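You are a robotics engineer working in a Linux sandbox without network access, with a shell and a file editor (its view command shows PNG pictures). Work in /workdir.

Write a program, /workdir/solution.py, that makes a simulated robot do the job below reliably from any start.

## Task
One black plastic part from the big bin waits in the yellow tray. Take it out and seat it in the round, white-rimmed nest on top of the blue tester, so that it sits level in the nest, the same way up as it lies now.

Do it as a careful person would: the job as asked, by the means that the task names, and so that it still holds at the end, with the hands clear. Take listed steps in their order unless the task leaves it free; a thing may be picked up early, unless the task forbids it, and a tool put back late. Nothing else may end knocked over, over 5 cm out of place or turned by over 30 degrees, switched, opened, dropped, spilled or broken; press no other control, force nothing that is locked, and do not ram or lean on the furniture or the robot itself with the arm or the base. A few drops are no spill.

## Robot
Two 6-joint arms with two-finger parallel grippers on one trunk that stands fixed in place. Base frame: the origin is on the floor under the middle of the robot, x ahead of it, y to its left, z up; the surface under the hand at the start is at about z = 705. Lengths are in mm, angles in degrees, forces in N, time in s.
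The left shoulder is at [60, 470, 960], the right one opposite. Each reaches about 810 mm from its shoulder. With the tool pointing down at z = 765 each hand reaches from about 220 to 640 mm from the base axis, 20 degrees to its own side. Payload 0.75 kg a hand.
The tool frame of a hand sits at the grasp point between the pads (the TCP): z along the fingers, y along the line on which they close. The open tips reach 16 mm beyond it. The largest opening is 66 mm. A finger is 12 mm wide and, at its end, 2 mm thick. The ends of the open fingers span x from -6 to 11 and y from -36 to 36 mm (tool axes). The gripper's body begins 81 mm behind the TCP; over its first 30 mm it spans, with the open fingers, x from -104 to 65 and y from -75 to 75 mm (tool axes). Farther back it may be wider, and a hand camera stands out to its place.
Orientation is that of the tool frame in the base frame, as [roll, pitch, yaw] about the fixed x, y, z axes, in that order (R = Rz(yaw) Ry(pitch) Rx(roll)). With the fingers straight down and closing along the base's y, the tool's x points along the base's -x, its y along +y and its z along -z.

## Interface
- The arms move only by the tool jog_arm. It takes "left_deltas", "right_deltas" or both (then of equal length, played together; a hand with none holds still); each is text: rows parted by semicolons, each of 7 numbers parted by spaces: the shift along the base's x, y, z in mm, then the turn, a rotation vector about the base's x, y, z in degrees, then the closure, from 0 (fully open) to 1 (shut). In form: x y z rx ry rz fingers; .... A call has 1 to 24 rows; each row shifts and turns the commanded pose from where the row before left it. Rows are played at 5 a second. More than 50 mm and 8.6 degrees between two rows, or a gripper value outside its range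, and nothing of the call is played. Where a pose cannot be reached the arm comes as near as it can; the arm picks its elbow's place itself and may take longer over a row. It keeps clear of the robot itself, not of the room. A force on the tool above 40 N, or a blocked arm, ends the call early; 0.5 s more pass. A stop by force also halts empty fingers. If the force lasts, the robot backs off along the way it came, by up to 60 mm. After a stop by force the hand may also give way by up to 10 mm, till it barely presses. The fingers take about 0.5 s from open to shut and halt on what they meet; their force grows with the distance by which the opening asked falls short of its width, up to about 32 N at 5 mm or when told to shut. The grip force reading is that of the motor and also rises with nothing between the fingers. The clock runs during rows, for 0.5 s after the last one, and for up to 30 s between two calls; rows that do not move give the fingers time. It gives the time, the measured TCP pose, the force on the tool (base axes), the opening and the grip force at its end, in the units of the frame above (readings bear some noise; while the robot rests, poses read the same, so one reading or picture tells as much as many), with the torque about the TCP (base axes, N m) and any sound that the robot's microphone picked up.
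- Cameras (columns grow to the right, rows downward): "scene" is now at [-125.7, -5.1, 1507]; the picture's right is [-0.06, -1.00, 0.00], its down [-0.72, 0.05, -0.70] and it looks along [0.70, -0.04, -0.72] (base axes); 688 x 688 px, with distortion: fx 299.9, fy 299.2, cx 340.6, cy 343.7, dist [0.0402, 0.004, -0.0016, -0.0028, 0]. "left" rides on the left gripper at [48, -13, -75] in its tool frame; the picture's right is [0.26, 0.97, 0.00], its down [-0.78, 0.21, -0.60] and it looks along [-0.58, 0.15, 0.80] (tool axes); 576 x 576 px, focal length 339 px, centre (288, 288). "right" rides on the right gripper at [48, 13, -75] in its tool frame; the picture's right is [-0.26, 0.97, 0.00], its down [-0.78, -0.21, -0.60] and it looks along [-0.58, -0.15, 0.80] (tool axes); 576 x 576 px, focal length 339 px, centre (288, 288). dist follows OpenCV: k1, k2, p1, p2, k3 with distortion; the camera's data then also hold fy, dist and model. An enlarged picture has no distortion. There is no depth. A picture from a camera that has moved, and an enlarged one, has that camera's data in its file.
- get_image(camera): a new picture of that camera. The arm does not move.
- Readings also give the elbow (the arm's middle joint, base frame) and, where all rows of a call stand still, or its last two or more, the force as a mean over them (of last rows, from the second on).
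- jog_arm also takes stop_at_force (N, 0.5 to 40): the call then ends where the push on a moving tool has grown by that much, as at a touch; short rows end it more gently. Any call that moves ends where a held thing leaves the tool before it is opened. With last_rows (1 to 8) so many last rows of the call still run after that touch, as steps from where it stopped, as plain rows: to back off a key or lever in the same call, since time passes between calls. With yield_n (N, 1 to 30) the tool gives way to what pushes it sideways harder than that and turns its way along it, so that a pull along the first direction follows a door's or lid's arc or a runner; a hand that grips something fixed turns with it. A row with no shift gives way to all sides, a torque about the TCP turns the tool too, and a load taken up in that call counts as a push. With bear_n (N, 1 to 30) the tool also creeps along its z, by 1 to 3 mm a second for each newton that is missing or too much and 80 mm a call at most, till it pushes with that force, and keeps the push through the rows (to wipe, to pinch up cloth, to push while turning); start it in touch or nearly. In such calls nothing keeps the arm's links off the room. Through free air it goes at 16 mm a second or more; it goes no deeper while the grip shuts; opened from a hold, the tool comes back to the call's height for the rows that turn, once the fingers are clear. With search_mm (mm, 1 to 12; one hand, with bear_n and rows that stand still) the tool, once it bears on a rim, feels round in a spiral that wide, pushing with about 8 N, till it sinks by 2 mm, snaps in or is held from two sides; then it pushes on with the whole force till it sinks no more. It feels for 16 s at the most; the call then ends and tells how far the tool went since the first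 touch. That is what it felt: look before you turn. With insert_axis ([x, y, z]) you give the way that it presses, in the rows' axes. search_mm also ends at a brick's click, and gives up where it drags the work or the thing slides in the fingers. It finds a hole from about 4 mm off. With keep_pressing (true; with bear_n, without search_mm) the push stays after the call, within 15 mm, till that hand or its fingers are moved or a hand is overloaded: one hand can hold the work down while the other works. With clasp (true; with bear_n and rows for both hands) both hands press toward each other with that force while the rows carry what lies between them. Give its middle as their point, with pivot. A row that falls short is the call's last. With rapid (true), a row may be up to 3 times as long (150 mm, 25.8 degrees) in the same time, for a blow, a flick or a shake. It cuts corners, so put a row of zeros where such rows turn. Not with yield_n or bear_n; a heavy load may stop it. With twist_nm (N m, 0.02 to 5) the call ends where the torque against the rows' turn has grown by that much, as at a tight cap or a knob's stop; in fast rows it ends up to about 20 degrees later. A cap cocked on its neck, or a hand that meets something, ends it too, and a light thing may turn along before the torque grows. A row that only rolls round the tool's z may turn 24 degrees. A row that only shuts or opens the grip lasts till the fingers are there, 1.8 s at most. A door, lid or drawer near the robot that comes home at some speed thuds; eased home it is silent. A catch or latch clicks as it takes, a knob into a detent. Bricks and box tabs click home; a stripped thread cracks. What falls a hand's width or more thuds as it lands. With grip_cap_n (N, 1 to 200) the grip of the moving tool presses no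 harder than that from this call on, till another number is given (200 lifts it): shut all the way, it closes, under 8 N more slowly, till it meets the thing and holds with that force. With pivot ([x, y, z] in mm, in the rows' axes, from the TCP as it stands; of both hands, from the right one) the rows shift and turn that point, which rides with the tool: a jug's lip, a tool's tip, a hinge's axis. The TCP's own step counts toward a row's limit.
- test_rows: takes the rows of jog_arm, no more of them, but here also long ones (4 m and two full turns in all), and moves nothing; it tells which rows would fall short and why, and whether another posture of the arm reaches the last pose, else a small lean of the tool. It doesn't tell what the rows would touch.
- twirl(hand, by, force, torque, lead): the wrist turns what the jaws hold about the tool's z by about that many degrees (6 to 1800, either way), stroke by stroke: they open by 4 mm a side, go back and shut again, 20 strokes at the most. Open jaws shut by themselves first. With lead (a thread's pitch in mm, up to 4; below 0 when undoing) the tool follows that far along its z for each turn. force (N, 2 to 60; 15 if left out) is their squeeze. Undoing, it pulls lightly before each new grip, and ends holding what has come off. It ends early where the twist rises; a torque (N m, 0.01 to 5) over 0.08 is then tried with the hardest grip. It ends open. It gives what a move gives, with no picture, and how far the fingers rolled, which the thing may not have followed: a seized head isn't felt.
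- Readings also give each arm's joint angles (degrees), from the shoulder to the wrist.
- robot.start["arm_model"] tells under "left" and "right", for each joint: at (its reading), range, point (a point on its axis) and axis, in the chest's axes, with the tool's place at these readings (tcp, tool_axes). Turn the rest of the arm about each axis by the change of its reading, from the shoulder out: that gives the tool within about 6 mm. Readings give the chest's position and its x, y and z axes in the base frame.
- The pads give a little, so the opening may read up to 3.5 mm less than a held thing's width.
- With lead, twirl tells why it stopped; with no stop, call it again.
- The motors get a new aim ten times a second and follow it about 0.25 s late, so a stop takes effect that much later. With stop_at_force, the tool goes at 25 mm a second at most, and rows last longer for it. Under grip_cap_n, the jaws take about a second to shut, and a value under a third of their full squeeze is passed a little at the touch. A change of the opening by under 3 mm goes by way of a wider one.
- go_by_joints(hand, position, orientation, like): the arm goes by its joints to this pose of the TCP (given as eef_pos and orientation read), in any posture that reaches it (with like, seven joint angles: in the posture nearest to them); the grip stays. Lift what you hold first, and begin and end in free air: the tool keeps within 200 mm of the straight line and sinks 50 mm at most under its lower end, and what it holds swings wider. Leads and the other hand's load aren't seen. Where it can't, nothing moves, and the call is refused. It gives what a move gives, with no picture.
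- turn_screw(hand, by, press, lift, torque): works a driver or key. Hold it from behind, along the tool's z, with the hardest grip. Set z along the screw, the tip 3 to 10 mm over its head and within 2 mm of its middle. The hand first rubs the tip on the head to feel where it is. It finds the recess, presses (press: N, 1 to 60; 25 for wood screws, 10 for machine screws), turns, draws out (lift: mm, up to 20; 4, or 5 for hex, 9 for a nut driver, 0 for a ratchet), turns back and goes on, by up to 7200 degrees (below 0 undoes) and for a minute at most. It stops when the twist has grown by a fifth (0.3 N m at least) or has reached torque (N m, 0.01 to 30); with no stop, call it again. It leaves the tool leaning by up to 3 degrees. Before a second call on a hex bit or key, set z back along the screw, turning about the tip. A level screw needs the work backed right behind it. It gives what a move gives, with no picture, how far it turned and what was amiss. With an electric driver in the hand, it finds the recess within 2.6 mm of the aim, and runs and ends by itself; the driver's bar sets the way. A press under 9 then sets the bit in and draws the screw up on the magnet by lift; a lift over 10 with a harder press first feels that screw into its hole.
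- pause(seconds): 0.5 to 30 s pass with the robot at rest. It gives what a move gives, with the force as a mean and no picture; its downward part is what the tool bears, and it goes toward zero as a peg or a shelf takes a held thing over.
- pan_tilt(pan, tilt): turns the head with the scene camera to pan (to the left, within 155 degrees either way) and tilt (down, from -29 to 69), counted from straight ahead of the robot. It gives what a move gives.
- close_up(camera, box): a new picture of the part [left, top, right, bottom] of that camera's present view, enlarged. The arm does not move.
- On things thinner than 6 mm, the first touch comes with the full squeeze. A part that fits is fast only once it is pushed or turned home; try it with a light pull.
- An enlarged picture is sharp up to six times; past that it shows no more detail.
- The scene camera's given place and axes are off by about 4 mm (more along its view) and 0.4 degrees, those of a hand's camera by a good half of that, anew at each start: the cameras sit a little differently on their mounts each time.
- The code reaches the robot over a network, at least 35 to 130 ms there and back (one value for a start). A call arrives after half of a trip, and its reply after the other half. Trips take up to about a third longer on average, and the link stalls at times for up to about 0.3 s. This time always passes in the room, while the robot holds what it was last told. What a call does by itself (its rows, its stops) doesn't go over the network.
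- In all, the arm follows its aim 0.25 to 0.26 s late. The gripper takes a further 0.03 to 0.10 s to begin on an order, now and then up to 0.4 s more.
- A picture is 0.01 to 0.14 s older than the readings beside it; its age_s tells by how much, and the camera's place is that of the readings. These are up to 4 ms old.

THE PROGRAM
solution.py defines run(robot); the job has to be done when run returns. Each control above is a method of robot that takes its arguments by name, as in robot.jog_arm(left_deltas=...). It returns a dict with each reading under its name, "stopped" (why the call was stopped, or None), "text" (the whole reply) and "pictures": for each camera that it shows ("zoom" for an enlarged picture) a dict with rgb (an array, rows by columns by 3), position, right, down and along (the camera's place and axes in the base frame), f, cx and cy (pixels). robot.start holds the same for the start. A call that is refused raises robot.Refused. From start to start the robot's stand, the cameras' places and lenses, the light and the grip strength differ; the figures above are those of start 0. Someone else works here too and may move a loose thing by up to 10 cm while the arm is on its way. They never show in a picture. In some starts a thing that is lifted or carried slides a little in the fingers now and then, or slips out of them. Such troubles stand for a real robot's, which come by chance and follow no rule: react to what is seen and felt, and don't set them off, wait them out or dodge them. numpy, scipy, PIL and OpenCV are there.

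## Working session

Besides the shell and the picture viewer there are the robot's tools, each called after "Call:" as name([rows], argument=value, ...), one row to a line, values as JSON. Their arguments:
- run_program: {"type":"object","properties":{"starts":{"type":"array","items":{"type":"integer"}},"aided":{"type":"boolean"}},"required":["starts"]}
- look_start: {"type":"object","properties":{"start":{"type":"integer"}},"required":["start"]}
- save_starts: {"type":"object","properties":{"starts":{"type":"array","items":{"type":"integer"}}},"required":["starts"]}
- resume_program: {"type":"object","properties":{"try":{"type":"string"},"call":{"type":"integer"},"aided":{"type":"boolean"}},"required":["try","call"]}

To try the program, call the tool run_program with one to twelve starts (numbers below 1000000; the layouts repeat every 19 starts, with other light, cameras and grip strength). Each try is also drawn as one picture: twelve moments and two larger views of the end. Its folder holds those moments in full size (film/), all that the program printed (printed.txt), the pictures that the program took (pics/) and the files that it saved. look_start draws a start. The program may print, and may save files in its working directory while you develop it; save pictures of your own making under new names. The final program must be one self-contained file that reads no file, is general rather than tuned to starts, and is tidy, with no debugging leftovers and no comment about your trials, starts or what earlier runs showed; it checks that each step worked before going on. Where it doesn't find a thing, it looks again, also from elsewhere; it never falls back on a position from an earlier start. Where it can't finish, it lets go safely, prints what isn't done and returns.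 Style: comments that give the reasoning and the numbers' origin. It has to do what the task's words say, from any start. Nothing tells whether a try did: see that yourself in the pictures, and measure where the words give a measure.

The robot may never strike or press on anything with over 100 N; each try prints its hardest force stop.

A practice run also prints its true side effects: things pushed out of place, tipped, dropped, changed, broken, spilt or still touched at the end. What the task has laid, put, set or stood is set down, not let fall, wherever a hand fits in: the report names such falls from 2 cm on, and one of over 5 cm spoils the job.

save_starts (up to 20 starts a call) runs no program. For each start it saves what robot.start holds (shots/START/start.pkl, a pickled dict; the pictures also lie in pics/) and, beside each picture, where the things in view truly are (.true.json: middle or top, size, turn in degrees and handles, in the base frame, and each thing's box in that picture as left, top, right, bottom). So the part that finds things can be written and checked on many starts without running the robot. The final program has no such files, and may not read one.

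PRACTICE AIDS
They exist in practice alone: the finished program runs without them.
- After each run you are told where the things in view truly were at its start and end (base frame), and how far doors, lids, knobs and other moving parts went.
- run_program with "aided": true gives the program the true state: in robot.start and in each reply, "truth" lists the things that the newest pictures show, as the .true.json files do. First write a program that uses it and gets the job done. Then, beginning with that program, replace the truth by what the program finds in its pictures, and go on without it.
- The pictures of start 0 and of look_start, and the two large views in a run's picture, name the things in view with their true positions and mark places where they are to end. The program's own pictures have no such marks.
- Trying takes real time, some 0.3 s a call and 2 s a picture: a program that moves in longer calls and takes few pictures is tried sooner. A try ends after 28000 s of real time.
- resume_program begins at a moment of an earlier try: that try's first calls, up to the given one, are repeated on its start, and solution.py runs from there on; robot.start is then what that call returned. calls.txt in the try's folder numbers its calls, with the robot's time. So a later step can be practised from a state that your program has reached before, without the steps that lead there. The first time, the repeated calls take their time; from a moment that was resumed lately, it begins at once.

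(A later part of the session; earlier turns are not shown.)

View /workdir/pics/m.png

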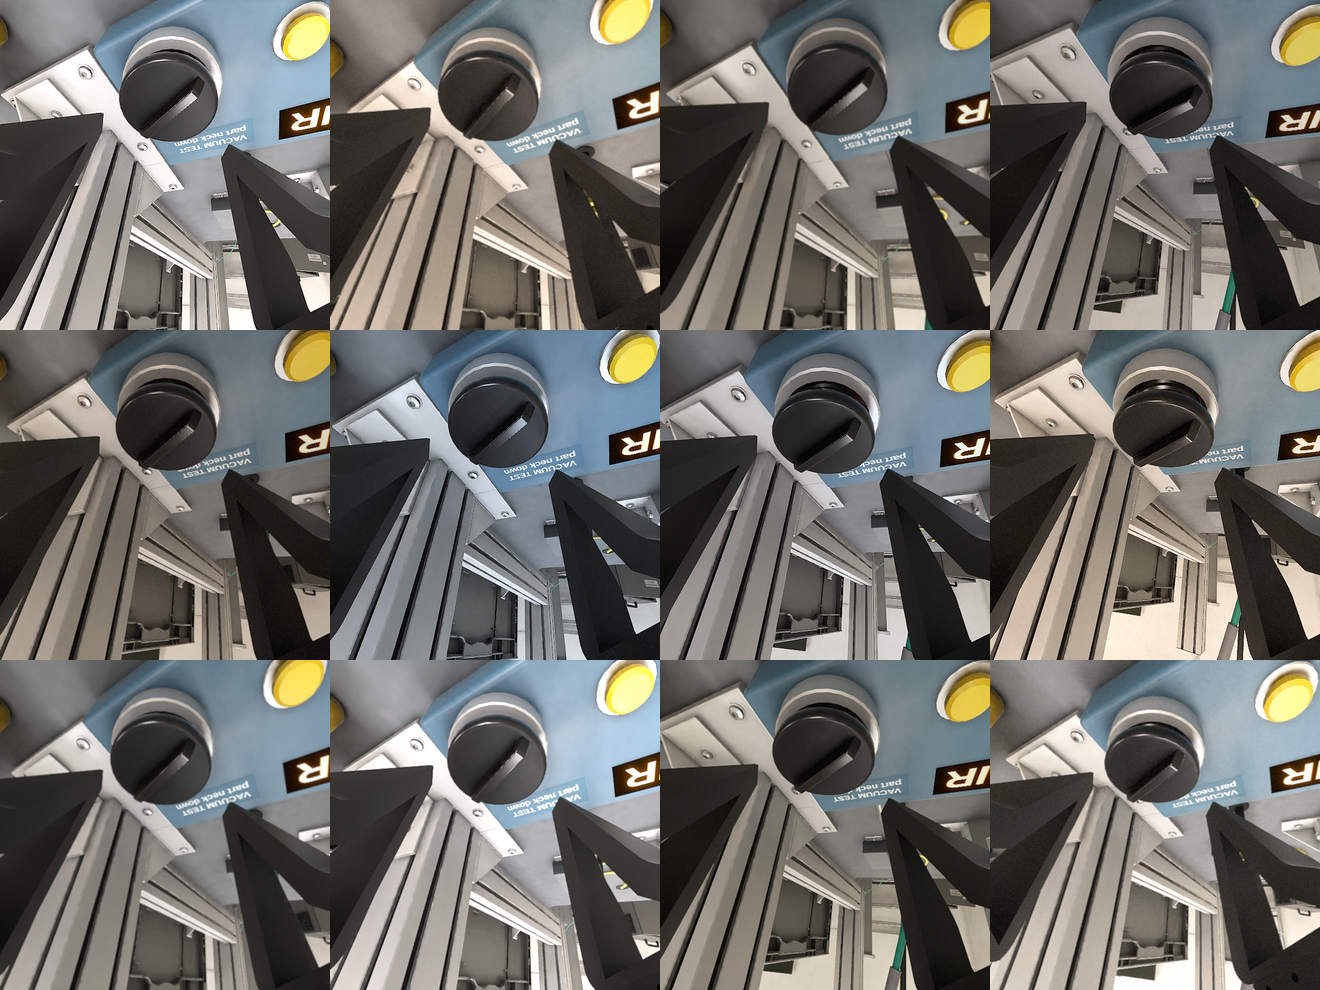

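Call:
run_program(starts=[43,44,45,46,47,48,49,50,51,52,53,54])

```text
start 43: the program ran to its end; ended at 60 s after 40 calls; force stops 0; side effects: none; picture: runs/023_start43/film.png
truly, at the start (base frame, mm): black plastic part middle [290.0, -40.0, 729.0], turned -90.0 degrees; tester nest top [435.0, 155.0, 748.0], turned -90.0 degrees; yellow test button middle [435.0, 235.0, 752.0], slid to -0.0 (shut 0.0, open 4.0); tester air valve middle [438.0, 320.0, 758.0], turned to 0.0 degrees (shut 0.0, open 90.0); yellow tray middle [290.0, -40.0, 722.0], turned -90.0 degrees; green tray middle [490.0, 485.0, 722.0], turned -90.0 degrees; parts scale middle [488.0, -320.0, 714.0], turned -90.0 degrees; yellow patch lead middle [783.0, 253.0, 709.0]; parts scale tare button middle [402.0, -375.0, 724.0], slid to -0.0 (shut 0.0, open 2.0); yellow patch lead middle [806.0, 223.0, 709.0]
truly, at the end (base frame, mm): black plastic part middle [434.0, 155.0, 768.0], turned -64.0 degrees; tester nest top [435.0, 155.0, 748.0], turned -90.0 degrees; tester air valve middle [438.0, 320.0, 758.0], turned to 0.0 degrees (shut 0.0, open 90.0); parts scale tare button middle [402.0, -375.0, 724.0], slid to -0.0 (shut 0.0, open 2.0); yellow test button middle [435.0, 235.0, 752.0], slid to -0.0 (shut 0.0, open 4.0); black plastic part middle [452.0, -498.0, 729.0], turned -70.0 degrees; parts scale middle [488.0, -320.0, 714.0], turned -90.0 degrees; green tray middle [490.0, 485.0, 722.0], turned -90.0 degrees; black plastic part middle [526.0, -500.0, 729.0], turned 30.0 degrees; black plastic part middle [450.0, -590.0, 729.0], turned -20.0 degrees; blue tray middle [490.0, -545.0, 722.0], turned -90.0 degrees; cracked plastic part middle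 [525.0, -588.0, 729.0], turned -20.0 degrees; yellow tray middle [290.0, -40.0, 722.0], turned -90.0 degrees
truly, parts that move: yellow test button slides from 0 (shut) to 4 (open) mm: -0 at the start, -0 to -0 on the way, -0 at the end; tester air valve turns from 0 (shut) to 90 (open) degrees: 0 at the start, 0 to 0 on the way, 0 at the end; parts scale tare button slides from 0 (shut) to 2 (open) mm: -0 at the start, -0 to -0 on the way, -0 at the end
Done: the part sits level in the nest.

start 44: the program ran to its end; ended at 62 s after 38 calls; force stops 0; side effects: none; picture: runs/023_start44/film.png
truly, at the start (base frame, mm): black plastic part middle [340.0, -90.0, 729.0], turned -90.0 degrees; tester nest top [485.0, 105.0, 748.0], turned -90.0 degrees; yellow tray middle [340.0, -90.0, 722.0], turned -90.0 degrees; yellow test button middle [485.0, 185.0, 752.0], slid to -0.0 (shut 0.0, open 4.0); tester air valve middle [488.0, 270.0, 758.0], turned to 0.0 degrees (shut 0.0, open 90.0); parts scale tare button middle [452.0, -425.0, 724.0], slid to -0.0 (shut 0.0, open 2.0); parts scale middle [538.0, -370.0, 714.0], turned -90.0 degrees
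truly, at the end (base frame, mm): black plastic part middle [482.0, 105.0, 768.0], turned -68.0 degrees; tester nest top [485.0, 105.0, 748.0], turned -90.0 degrees; parts scale tare button middle [452.0, -425.0, 724.0], slid to -0.0 (shut 0.0, open 2.0); tester air valve middle [488.0, 270.0, 758.0], turned to 0.0 degrees (shut 0.0, open 90.0); yellow test button middle [485.0, 185.0, 752.0], slid to -0.0 (shut 0.0, open 4.0); parts scale middle [538.0, -370.0, 714.0], turned -90.0 degrees; black plastic part middle [502.0, -548.0, 729.0], turned -70.0 degrees; green tray middle [540.0, 435.0, 722.0], turned -90.0 degrees; yellow tray middle [340.0, -90.0, 722.0], turned -90.0 degrees; black plastic part middle [576.0, -550.0, 729.0], turned 30.0 degrees; black plastic part middle [500.0, -640.0, 729.0], turned -20.0 degrees; blue tray middle [540.0, -595.0, 722.0], turned -90.0 degrees
truly, parts that move: yellow test button slides from 0 (shut) to 4 (open) mm: -0 at the start, -0 to -0 on the way, -0 at the end; tester air valve turns from 0 (shut) to 90 (open) degrees: 0 at the start, 0 to 0 on the way, 0 at the end; parts scale tare button slides from 0 (shut) to 2 (open) mm: -0 at the start, -0 to -0 on the way, -0 at the end
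Done: the part sits level in the nest.

start 45: the program ran to its end; ended at 66 s after 45 calls; force stops 0; side effects: none; picture: runs/023_start45/film.png
truly, at the start (base frame, mm): black plastic part middle [390.0, -90.0, 729.0], turned -90.0 degrees; tester nest top [535.0, 105.0, 748.0], turned -90.0 degrees; yellow tray middle [390.0, -90.0, 722.0], turned -90.0 degrees; yellow test button middle [535.0, 185.0, 752.0], slid to -0.0 (shut 0.0, open 4.0); tester air valve middle [538.0, 270.0, 758.0], turned to 0.0 degrees (shut 0.0, open 90.0)
truly, at the end (base frame, mm): black plastic part middle [534.0, 106.0, 768.0], turned -71.0 degrees; tester nest top [535.0, 105.0, 748.0], turned -90.0 degrees; parts scale tare button middle [502.0, -425.0, 724.0], slid to -0.0 (shut 0.0, open 2.0); tester air valve middle [538.0, 270.0, 758.0], turned to 0.0 degrees (shut 0.0, open 90.0); yellow test button middle [535.0, 185.0, 752.0], slid to -0.0 (shut 0.0, open 4.0); yellow tray middle [390.0, -90.0, 722.0], turned -90.0 degrees; parts scale middle [588.0, -370.0, 714.0], turned -90.0 degrees; green tray middle [590.0, 435.0, 722.0], turned -90.0 degrees; black plastic part middle [552.0, -548.0, 729.0], turned -70.0 degrees
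truly, parts that move: yellow test button slides from 0 (shut) to 4 (open) mm: -0 at the start, -0 to -0 on the way, -0 at the end; tester air valve turns from 0 (shut) to 90 (open) degrees: 0 at the start, 0 to 0 on the way, 0 at the end; parts scale tare button slides from 0 (shut) to 2 (open) mm: -0 at the start, -0 to -0 on the way, -0 at the end
Done: the part sits level in the nest.

start 46: the program ran to its end; ended at 62 s after 43 calls; force stops 0; side effects: none; picture: runs/023_start46/film.png
truly, at the start (base frame, mm): black plastic part middle [340.0, -140.0, 729.0], turned -90.0 degrees; tester nest top [485.0, 55.0, 748.0], turned -90.0 degrees; yellow tray middle [340.0, -140.0, 722.0], turned -90.0 degrees; yellow test button middle [485.0, 135.0, 752.0], slid to -0.0 (shut 0.0, open 4.0); tester air valve middle [488.0, 220.0, 758.0], turned to 0.0 degrees (shut 0.0, open 90.0); parts scale middle [538.0, -420.0, 714.0], turned -90.0 degrees; parts scale tare button middle [452.0, -475.0, 724.0], slid to -0.0 (shut 0.0, open 2.0); green tray middle [540.0, 385.0, 722.0], turned -90.0 degrees
truly, at the end (base frame, mm): black plastic part middle [482.0, 54.0, 768.0], turned -68.0 degrees; tester nest top [485.0, 55.0, 748.0], turned -90.0 degrees; parts scale tare button middle [452.0, -475.0, 724.0], slid to -0.0 (shut 0.0, open 2.0); tester air valve middle [488.0, 220.0, 758.0], turned to 0.0 degrees (shut 0.0, open 90.0); yellow tray middle [340.0, -140.0, 722.0], turned -90.0 degrees; parts scale middle [538.0, -420.0, 714.0], turned -90.0 degrees; green tray middle [540.0, 385.0, 722.0], turned -90.0 degrees; yellow test button middle [485.0, 135.0, 752.0], slid to -0.0 (shut 0.0, open 4.0); black plastic part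 middle [502.0, -598.0, 729.0], turned -70.0 degrees; black plastic part middle [576.0, -600.0, 729.0], turned 30.0 degrees
truly, parts that move: yellow test button slides from 0 (shut) to 4 (open) mm: -0 at the start, -0 to -0 on the way, -0 at the end; tester air valve turns from 0 (shut) to 90 (open) degrees: 0 at the start, 0 to 0 on the way, 0 at the end; parts scale tare button slides from 0 (shut) to 2 (open) mm: -0 at the start, -0 to -0 on the way, -0 at the end
Done: the part sits level in the nest.

start 47: the program ran to its end; ended at 59 s after 38 calls; force stops 0; side effects: none; picture: runs/023_start47/film.png
truly, at the start (base frame, mm): black plastic part middle [290.0, -40.0, 729.0], turned -90.0 degrees; tester nest top [435.0, 155.0, 748.0], turned -90.0 degrees; yellow test button middle [435.0, 235.0, 752.0], slid to -0.0 (shut 0.0, open 4.0); tester air valve middle [438.0, 320.0, 758.0], turned to 0.0 degrees (shut 0.0, open 90.0); yellow tray middle [290.0, -40.0, 722.0], turned -90.0 degrees; parts scale middle [488.0, -320.0, 714.0], turned -90.0 degrees; parts scale tare button middle [402.0, -375.0, 724.0], slid to -0.0 (shut 0.0, open 2.0); green tray middle [490.0, 485.0, 722.0], turned -90.0 degrees
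truly, at the end (base frame, mm): black plastic part middle [433.0, 156.0, 768.0], turned -62.0 degrees; tester nest top [435.0, 155.0, 748.0], turned -90.0 degrees; tester air valve middle [438.0, 320.0, 758.0], turned to 0.0 degrees (shut 0.0, open 90.0); parts scale tare button middle [402.0, -375.0, 724.0], slid to -0.0 (shut 0.0, open 2.0); yellow test button middle [435.0, 235.0, 752.0], slid to -0.0 (shut 0.0, open 4.0); black plastic part middle [452.0, -498.0, 729.0], turned -70.0 degrees; parts scale middle [488.0, -320.0, 714.0], turned -90.0 degrees; green tray middle [490.0, 485.0, 722.0], turned -90.0 degrees; black plastic part middle [526.0, -500.0, 729.0], turned 30.0 degrees; black plastic part middle [450.0, -590.0, 729.0], turned -20.0 degrees; blue tray middle [490.0, -545.0, 722.0], turned -90.0 degrees; cracked plastic part middle [525.0, -588.0, 729.0], turned -20.0 degrees; yellow tray middle [290.0, -40.0, 722.0], turned -90.0 degrees
truly, parts that move: yellow test button slides from 0 (shut) to 4 (open) mm: -0 at the start, -0 to -0 on the way, -0 at the end; tester air valve turns from 0 (shut) to 90 (open) degrees: 0 at the start, 0 to 0 on the way, 0 at the end; parts scale tare button slides from 0 (shut) to 2 (open) mm: -0 at the start, -0 to -0 on the way, -0 at the end
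Done: the part sits level in the nest.

start 48: the program ran to its end; ended at 60 s after 38 calls; force stops 0; side effects: none; picture: runs/023_start48/film.png
truly, at the start (base frame, mm): black plastic part middle [340.0, -90.0, 729.0], turned -90.0 degrees; tester nest top [485.0, 105.0, 748.0], turned -90.0 degrees; yellow tray middle [340.0, -90.0, 722.0], turned -90.0 degrees; yellow test button middle [485.0, 185.0, 752.0], slid to -0.0 (shut 0.0, open 4.0); tester air valve middle [488.0, 270.0, 758.0], turned to 0.0 degrees (shut 0.0, open 90.0)
truly, at the end (base frame, mm): black plastic part middle [483.0, 107.0, 768.0], turned -65.0 degrees; tester nest top [485.0, 105.0, 748.0], turned -90.0 degrees; parts scale tare button middle [452.0, -425.0, 724.0], slid to -0.0 (shut 0.0, open 2.0); tester air valve middle [488.0, 270.0, 758.0], turned to 0.0 degrees (shut 0.0, open 90.0); yellow test button middle [485.0, 185.0, 752.0], slid to -0.0 (shut 0.0, open 4.0); parts scale middle [538.0, -370.0, 714.0], turned -90.0 degrees; black plastic part middle [502.0, -548.0, 729.0], turned -70.0 degrees; green tray middle [540.0, 435.0, 722.0], turned -90.0 degrees; yellow tray middle [340.0, -90.0, 722.0], turned -90.0 degrees; black plastic part middle [576.0, -550.0, 729.0], turned 30.0 degrees; black plastic part middle [500.0, -640.0, 729.0], turned -20.0 degrees; blue tray middle [540.0, -595.0, 722.0], turned -90.0 degrees
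truly, parts that move: yellow test button slides from 0 (shut) to 4 (open) mm: -0 at the start, -0 to -0 on the way, -0 at the end; tester air valve turns from 0 (shut) to 90 (open) degrees: 0 at the start, 0 to 0 on the way, 0 at the end; parts scale tare button slides from 0 (shut) to 2 (open) mm: -0 at the start, -0 to -0 on the way, -0 at the end
Done: the part sits level in the nest.

start 49: the program ran to its end; ended at 58 s after 38 calls; force stops 0; side effects: none; picture: runs/023_start49/film.png
truly, at the start (base frame, mm): black plastic part middle [390.0, -90.0, 729.0], turned -90.0 degrees; tester nest top [535.0, 105.0, 748.0], turned -90.0 degrees; yellow tray middle [390.0, -90.0, 722.0], turned -90.0 degrees; yellow test button middle [535.0, 185.0, 752.0], slid to -0.0 (shut 0.0, open 4.0); tester air valve middle [538.0, 270.0, 758.0], turned to 0.0 degrees (shut 0.0, open 90.0)
truly, at the end (base frame, mm): black plastic part middle [537.0, 106.0, 768.0], turned -69.0 degrees; tester nest top [535.0, 105.0, 748.0], turned -90.0 degrees; parts scale tare button middle [502.0, -425.0, 724.0], slid to -0.0 (shut 0.0, open 2.0); tester air valve middle [538.0, 270.0, 758.0], turned to 0.0 degrees (shut 0.0, open 90.0); yellow test button middle [535.0, 185.0, 752.0], slid to -0.0 (shut 0.0, open 4.0); yellow tray middle [390.0, -90.0, 722.0], turned -90.0 degrees; parts scale middle [588.0, -370.0, 714.0], turned -90.0 degrees; black plastic part middle [552.0, -548.0, 729.0], turned -70.0 degrees; green tray middle [590.0, 435.0, 722.0], turned -90.0 degrees
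truly, parts that move: yellow test button slides from 0 (shut) to 4 (open) mm: -0 at the start, -0 to -0 on the way, -0 at the end; tester air valve turns from 0 (shut) to 90 (open) degrees: 0 at the start, 0 to 0 on the way, 0 at the end; parts scale tare button slides from 0 (shut) to 2 (open) mm: -0 at the start, -0 to -0 on the way, -0 at the end
Done: the part sits level in the nest.

start 50: the program ran to its end; ended at 62 s after 39 calls; force stops 0; side effects: none; picture: runs/023_start50/film.png
truly, at the start (base frame, mm): black plastic part middle [290.0, -40.0, 729.0], turned -90.0 degrees; tester nest top [435.0, 155.0, 748.0], turned -90.0 degrees; yellow tray middle [290.0, -40.0, 722.0], turned -90.0 degrees; yellow test button middle [435.0, 235.0, 752.0], slid to -0.0 (shut 0.0, open 4.0); tester air valve middle [438.0, 320.0, 758.0], turned to 0.0 degrees (shut 0.0, open 90.0); parts scale tare button middle [402.0, -375.0, 724.0], slid to -0.0 (shut 0.0, open 2.0); parts scale middle [488.0, -320.0, 714.0], turned -90.0 degrees
truly, at the end (base frame, mm): black plastic part middle [434.0, 157.0, 768.0], turned -64.0 degrees; tester nest top [435.0, 155.0, 748.0], turned -90.0 degrees; tester air valve middle [438.0, 320.0, 758.0], turned to 0.0 degrees (shut 0.0, open 90.0); parts scale tare button middle [402.0, -375.0, 724.0], slid to -0.0 (shut 0.0, open 2.0); yellow test button middle [435.0, 235.0, 752.0], slid to -0.0 (shut 0.0, open 4.0); black plastic part middle [452.0, -498.0, 729.0], turned -70.0 degrees; parts scale middle [488.0, -320.0, 714.0], turned -90.0 degrees; green tray middle [490.0, 485.0, 722.0], turned -90.0 degrees; black plastic part middle [526.0, -500.0, 729.0], turned 30.0 degrees;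 black plastic part middle [450.0, -590.0, 729.0], turned -20.0 degrees; blue tray middle [490.0, -545.0, 722.0], turned -90.0 degrees; cracked plastic part middle [525.0, -588.0, 729.0], turned -20.0 degrees; yellow tray middle [290.0, -40.0, 722.0], turned -90.0 degrees
truly, parts that move: yellow test button slides from 0 (shut) to 4 (open) mm: -0 at the start, -0 to -0 on the way, -0 at the end; tester air valve turns from 0 (shut) to 90 (open) degrees: 0 at the start, 0 to 0 on the way, 0 at the end; parts scale tare button slides from 0 (shut) to 2 (open) mm: -0 at the start, -0 to -0 on the way, -0 at the end
Done: the part sits level in the nest.

start 51: the program ran to its end; ended at 65 s after 44 calls; force stops 0; side effects: none; picture: runs/023_start51/film.png
truly, at the start (base frame, mm): black plastic part middle [340.0, -90.0, 729.0], turned -90.0 degrees; tester nest top [485.0, 105.0, 748.0], turned -90.0 degrees; tester air valve middle [488.0, 270.0, 758.0], turned to 0.0 degrees (shut 0.0, open 90.0); yellow test button middle [485.0, 185.0, 752.0], slid to -0.0 (shut 0.0, open 4.0); yellow tray middle [340.0, -90.0, 722.0], turned -90.0 degrees; green tray middle [540.0, 435.0, 722.0], turned -90.0 degrees; parts scale tare button middle [452.0, -425.0, 724.0], slid to -0.0 (shut 0.0, open 2.0); parts scale middle [538.0, -370.0, 714.0], turned -90.0 degrees
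truly, at the end (base frame, mm): black plastic part middle [483.0, 107.0, 768.0], turned -69.0 degrees; tester nest top [485.0, 105.0, 748.0], turned -90.0 degrees; parts scale tare button middle [452.0, -425.0, 724.0], slid to -0.0 (shut 0.0, open 2.0); tester air valve middle [488.0, 270.0, 758.0], turned to 0.0 degrees (shut 0.0, open 90.0); yellow test button middle [485.0, 185.0, 752.0], slid to -0.0 (shut 0.0, open 4.0); parts scale middle [538.0, -370.0, 714.0], turned -90.0 degrees; green tray middle [540.0, 435.0, 722.0], turned -90.0 degrees; black plastic part middle [502.0, -548.0, 729.0], turned -70.0 degrees; yellow tray middle [340.0, -90.0, 722.0], turned -90.0 degrees; black plastic part middle [576.0, -550.0, 729.0], turned 30.0 degrees; black plastic part middle [500.0, -640.0, 729.0], turned -20.0 degrees; blue tray middle [540.0, -595.0, 722.0], turned -90.0 degrees
truly, parts that move: tester air valve turns from 0 (shut) to 90 (open) degrees: 0 at the start, 0 to 0 on the way, 0 at the end; yellow test button slides from 0 (shut) to 4 (open) mm: -0 at the start, -0 to -0 on the way, -0 at the end; parts scale tare button slides from 0 (shut) to 2 (open) mm: -0 at the start, -0 to -0 on the way, -0 at the end
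Done: the part sits level in the nest.

start 52: the program ran to its end; ended at 59 s after 38 calls; force stops 0; side effects: none; picture: runs/023_start52/film.png
truly, at the start (base frame, mm): black plastic part middle [390.0, -90.0, 729.0], turned -90.0 degrees; tester nest top [535.0, 105.0, 748.0], turned -90.0 degrees; yellow test button middle [535.0, 185.0, 752.0], slid to -0.0 (shut 0.0, open 4.0); yellow tray middle [390.0, -90.0, 722.0], turned -90.0 degrees; tester air valve middle [538.0, 270.0, 758.0], turned to 0.0 degrees (shut 0.0, open 90.0); parts scale middle [588.0, -370.0, 714.0], turned -90.0 degrees; green tray middle [590.0, 435.0, 722.0], turned -90.0 degrees
truly, at the end (base frame, mm): black plastic part middle [534.0, 103.0, 768.0], turned -78.0 degrees; tester nest top [535.0, 105.0, 748.0], turned -90.0 degrees; parts scale tare button middle [502.0, -425.0, 724.0], slid to -0.0 (shut 0.0, open 2.0); tester air valve middle [538.0, 270.0, 758.0], turned to 0.0 degrees (shut 0.0, open 90.0); yellow test button middle [535.0, 185.0, 752.0], slid to -0.0 (shut 0.0, open 4.0); yellow tray middle [390.0, -90.0, 722.0], turned -90.0 degrees; parts scale middle [588.0, -370.0, 714.0], turned -90.0 degrees; green tray middle [590.0, 435.0, 722.0], turned -90.0 degrees
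truly, parts that move: yellow test button slides from 0 (shut) to 4 (open) mm: -0 at the start, -0 to -0 on the way, -0 at the end; tester air valve turns from 0 (shut) to 90 (open) degrees: 0 at the start, 0 to 0 on the way, 0 at the end; parts scale tare button slides from 0 (shut) to 2 (open) mm: -0 at the start, -0 to -0 on the way, -0 at the end
Done: the part sits level in the nest.

start 53: the program ran to its end; ended at 62 s after 40 calls; force stops 0; side effects: none; picture: runs/023_start53/film.png
truly, at the start (base frame, mm): black plastic part middle [340.0, -90.0, 729.0], turned -90.0 degrees; tester nest top [485.0, 105.0, 748.0], turned -90.0 degrees; yellow test button middle [485.0, 185.0, 752.0], slid to -0.0 (shut 0.0, open 4.0); tester air valve middle [488.0, 270.0, 758.0], turned to 0.0 degrees (shut 0.0, open 90.0); yellow tray middle [340.0, -90.0, 722.0], turned -90.0 degrees; green tray middle [540.0, 435.0, 722.0], turned -90.0 degrees; parts scale tare button middle [452.0, -425.0, 724.0], slid to -0.0 (shut 0.0, open 2.0); parts scale middle [538.0, -370.0, 714.0], turned -90.0 degrees
truly, at the end (base frame, mm): black plastic part middle [483.0, 106.0, 768.0], turned -68.0 degrees; tester nest top [485.0, 105.0, 748.0], turned -90.0 degrees; parts scale tare button middle [452.0, -425.0, 724.0], slid to -0.0 (shut 0.0, open 2.0); tester air valve middle [488.0, 270.0, 758.0], turned to 0.0 degrees (shut 0.0, open 90.0); yellow test button middle [485.0, 185.0, 752.0], slid to -0.0 (shut 0.0, open 4.0); parts scale middle [538.0, -370.0, 714.0], turned -90.0 degrees; green tray middle [540.0, 435.0, 722.0], turned -90.0 degrees; black plastic part middle [502.0, -548.0, 729.0], turned -70.0 degrees; yellow tray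 middle [340.0, -90.0, 722.0], turned -90.0 degrees; black plastic part middle [576.0, -550.0, 729.0], turned 30.0 degrees; black plastic part middle [500.0, -640.0, 729.0], turned -20.0 degrees; blue tray middle [540.0, -595.0, 722.0], turned -90.0 degrees
truly, parts that move: yellow test button slides from 0 (shut) to 4 (open) mm: -0 at the start, -0 to -0 on the way, -0 at the end; tester air valve turns from 0 (shut) to 90 (open) degrees: 0 at the start, 0 to 0 on the way, 0 at the end; parts scale tare button slides from 0 (shut) to 2 (open) mm: -0 at the start, -0 to -0 on the way, -0 at the end
Done: the part sits level in the nest.

start 54: the program ran to its end; ended at 62 s after 42 calls; force stops 0; side effects: none; picture: runs/023_start54/film.png
truly, at the start (base frame, mm): black plastic part middle [390.0, -90.0, 729.0], turned -90.0 degrees; tester nest top [535.0, 105.0, 748.0], turned -90.0 degrees; yellow test button middle [535.0, 185.0, 752.0], slid to -0.0 (shut 0.0, open 4.0); yellow tray middle [390.0, -90.0, 722.0], turned -90.0 degrees; tester air valve middle [538.0, 270.0, 758.0], turned to 0.0 degrees (shut 0.0, open 90.0); parts scale tare button middle [502.0, -425.0, 724.0], slid to -0.0 (shut 0.0, open 2.0); parts scale middle [588.0, -370.0, 714.0], turned -90.0 degrees; green tray middle [590.0, 435.0, 722.0], turned -90.0 degrees
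truly, at the end (base frame, mm): black plastic part middle [536.0, 103.0, 768.0], turned -68.0 degrees; tester nest top [535.0, 105.0, 748.0], turned -90.0 degrees; parts scale tare button middle [502.0, -425.0, 724.0], slid to -0.0 (shut 0.0, open 2.0); tester air valve middle [538.0, 270.0, 758.0], turned to 0.0 degrees (shut 0.0, open 90.0); yellow test button middle [535.0, 185.0, 752.0], slid to -0.0 (shut 0.0, open 4.0); yellow tray middle [390.0, -90.0, 722.0], turned -90.0 degrees; parts scale middle [588.0, -370.0, 714.0], turned -90.0 degrees; green tray middle [590.0, 435.0, 722.0], turned -90.0 degrees; black plastic part middle [552.0, -548.0, 729.0], turned -70.0 degrees
truly, parts that move: yellow test button slides from 0 (shut) to 4 (open) mm: -0 at the start, -0 to -0 on the way, -0 at the end; tester air valve turns from 0 (shut) to 90 (open) degrees: 0 at the start, 0 to 0 on the way, 0 at the end; parts scale tare button slides from 0 (shut) to 2 (open) mm: -0 at the start, -0 to -0 on the way, -0 at the end
Done: the part sits level in the nest.
```

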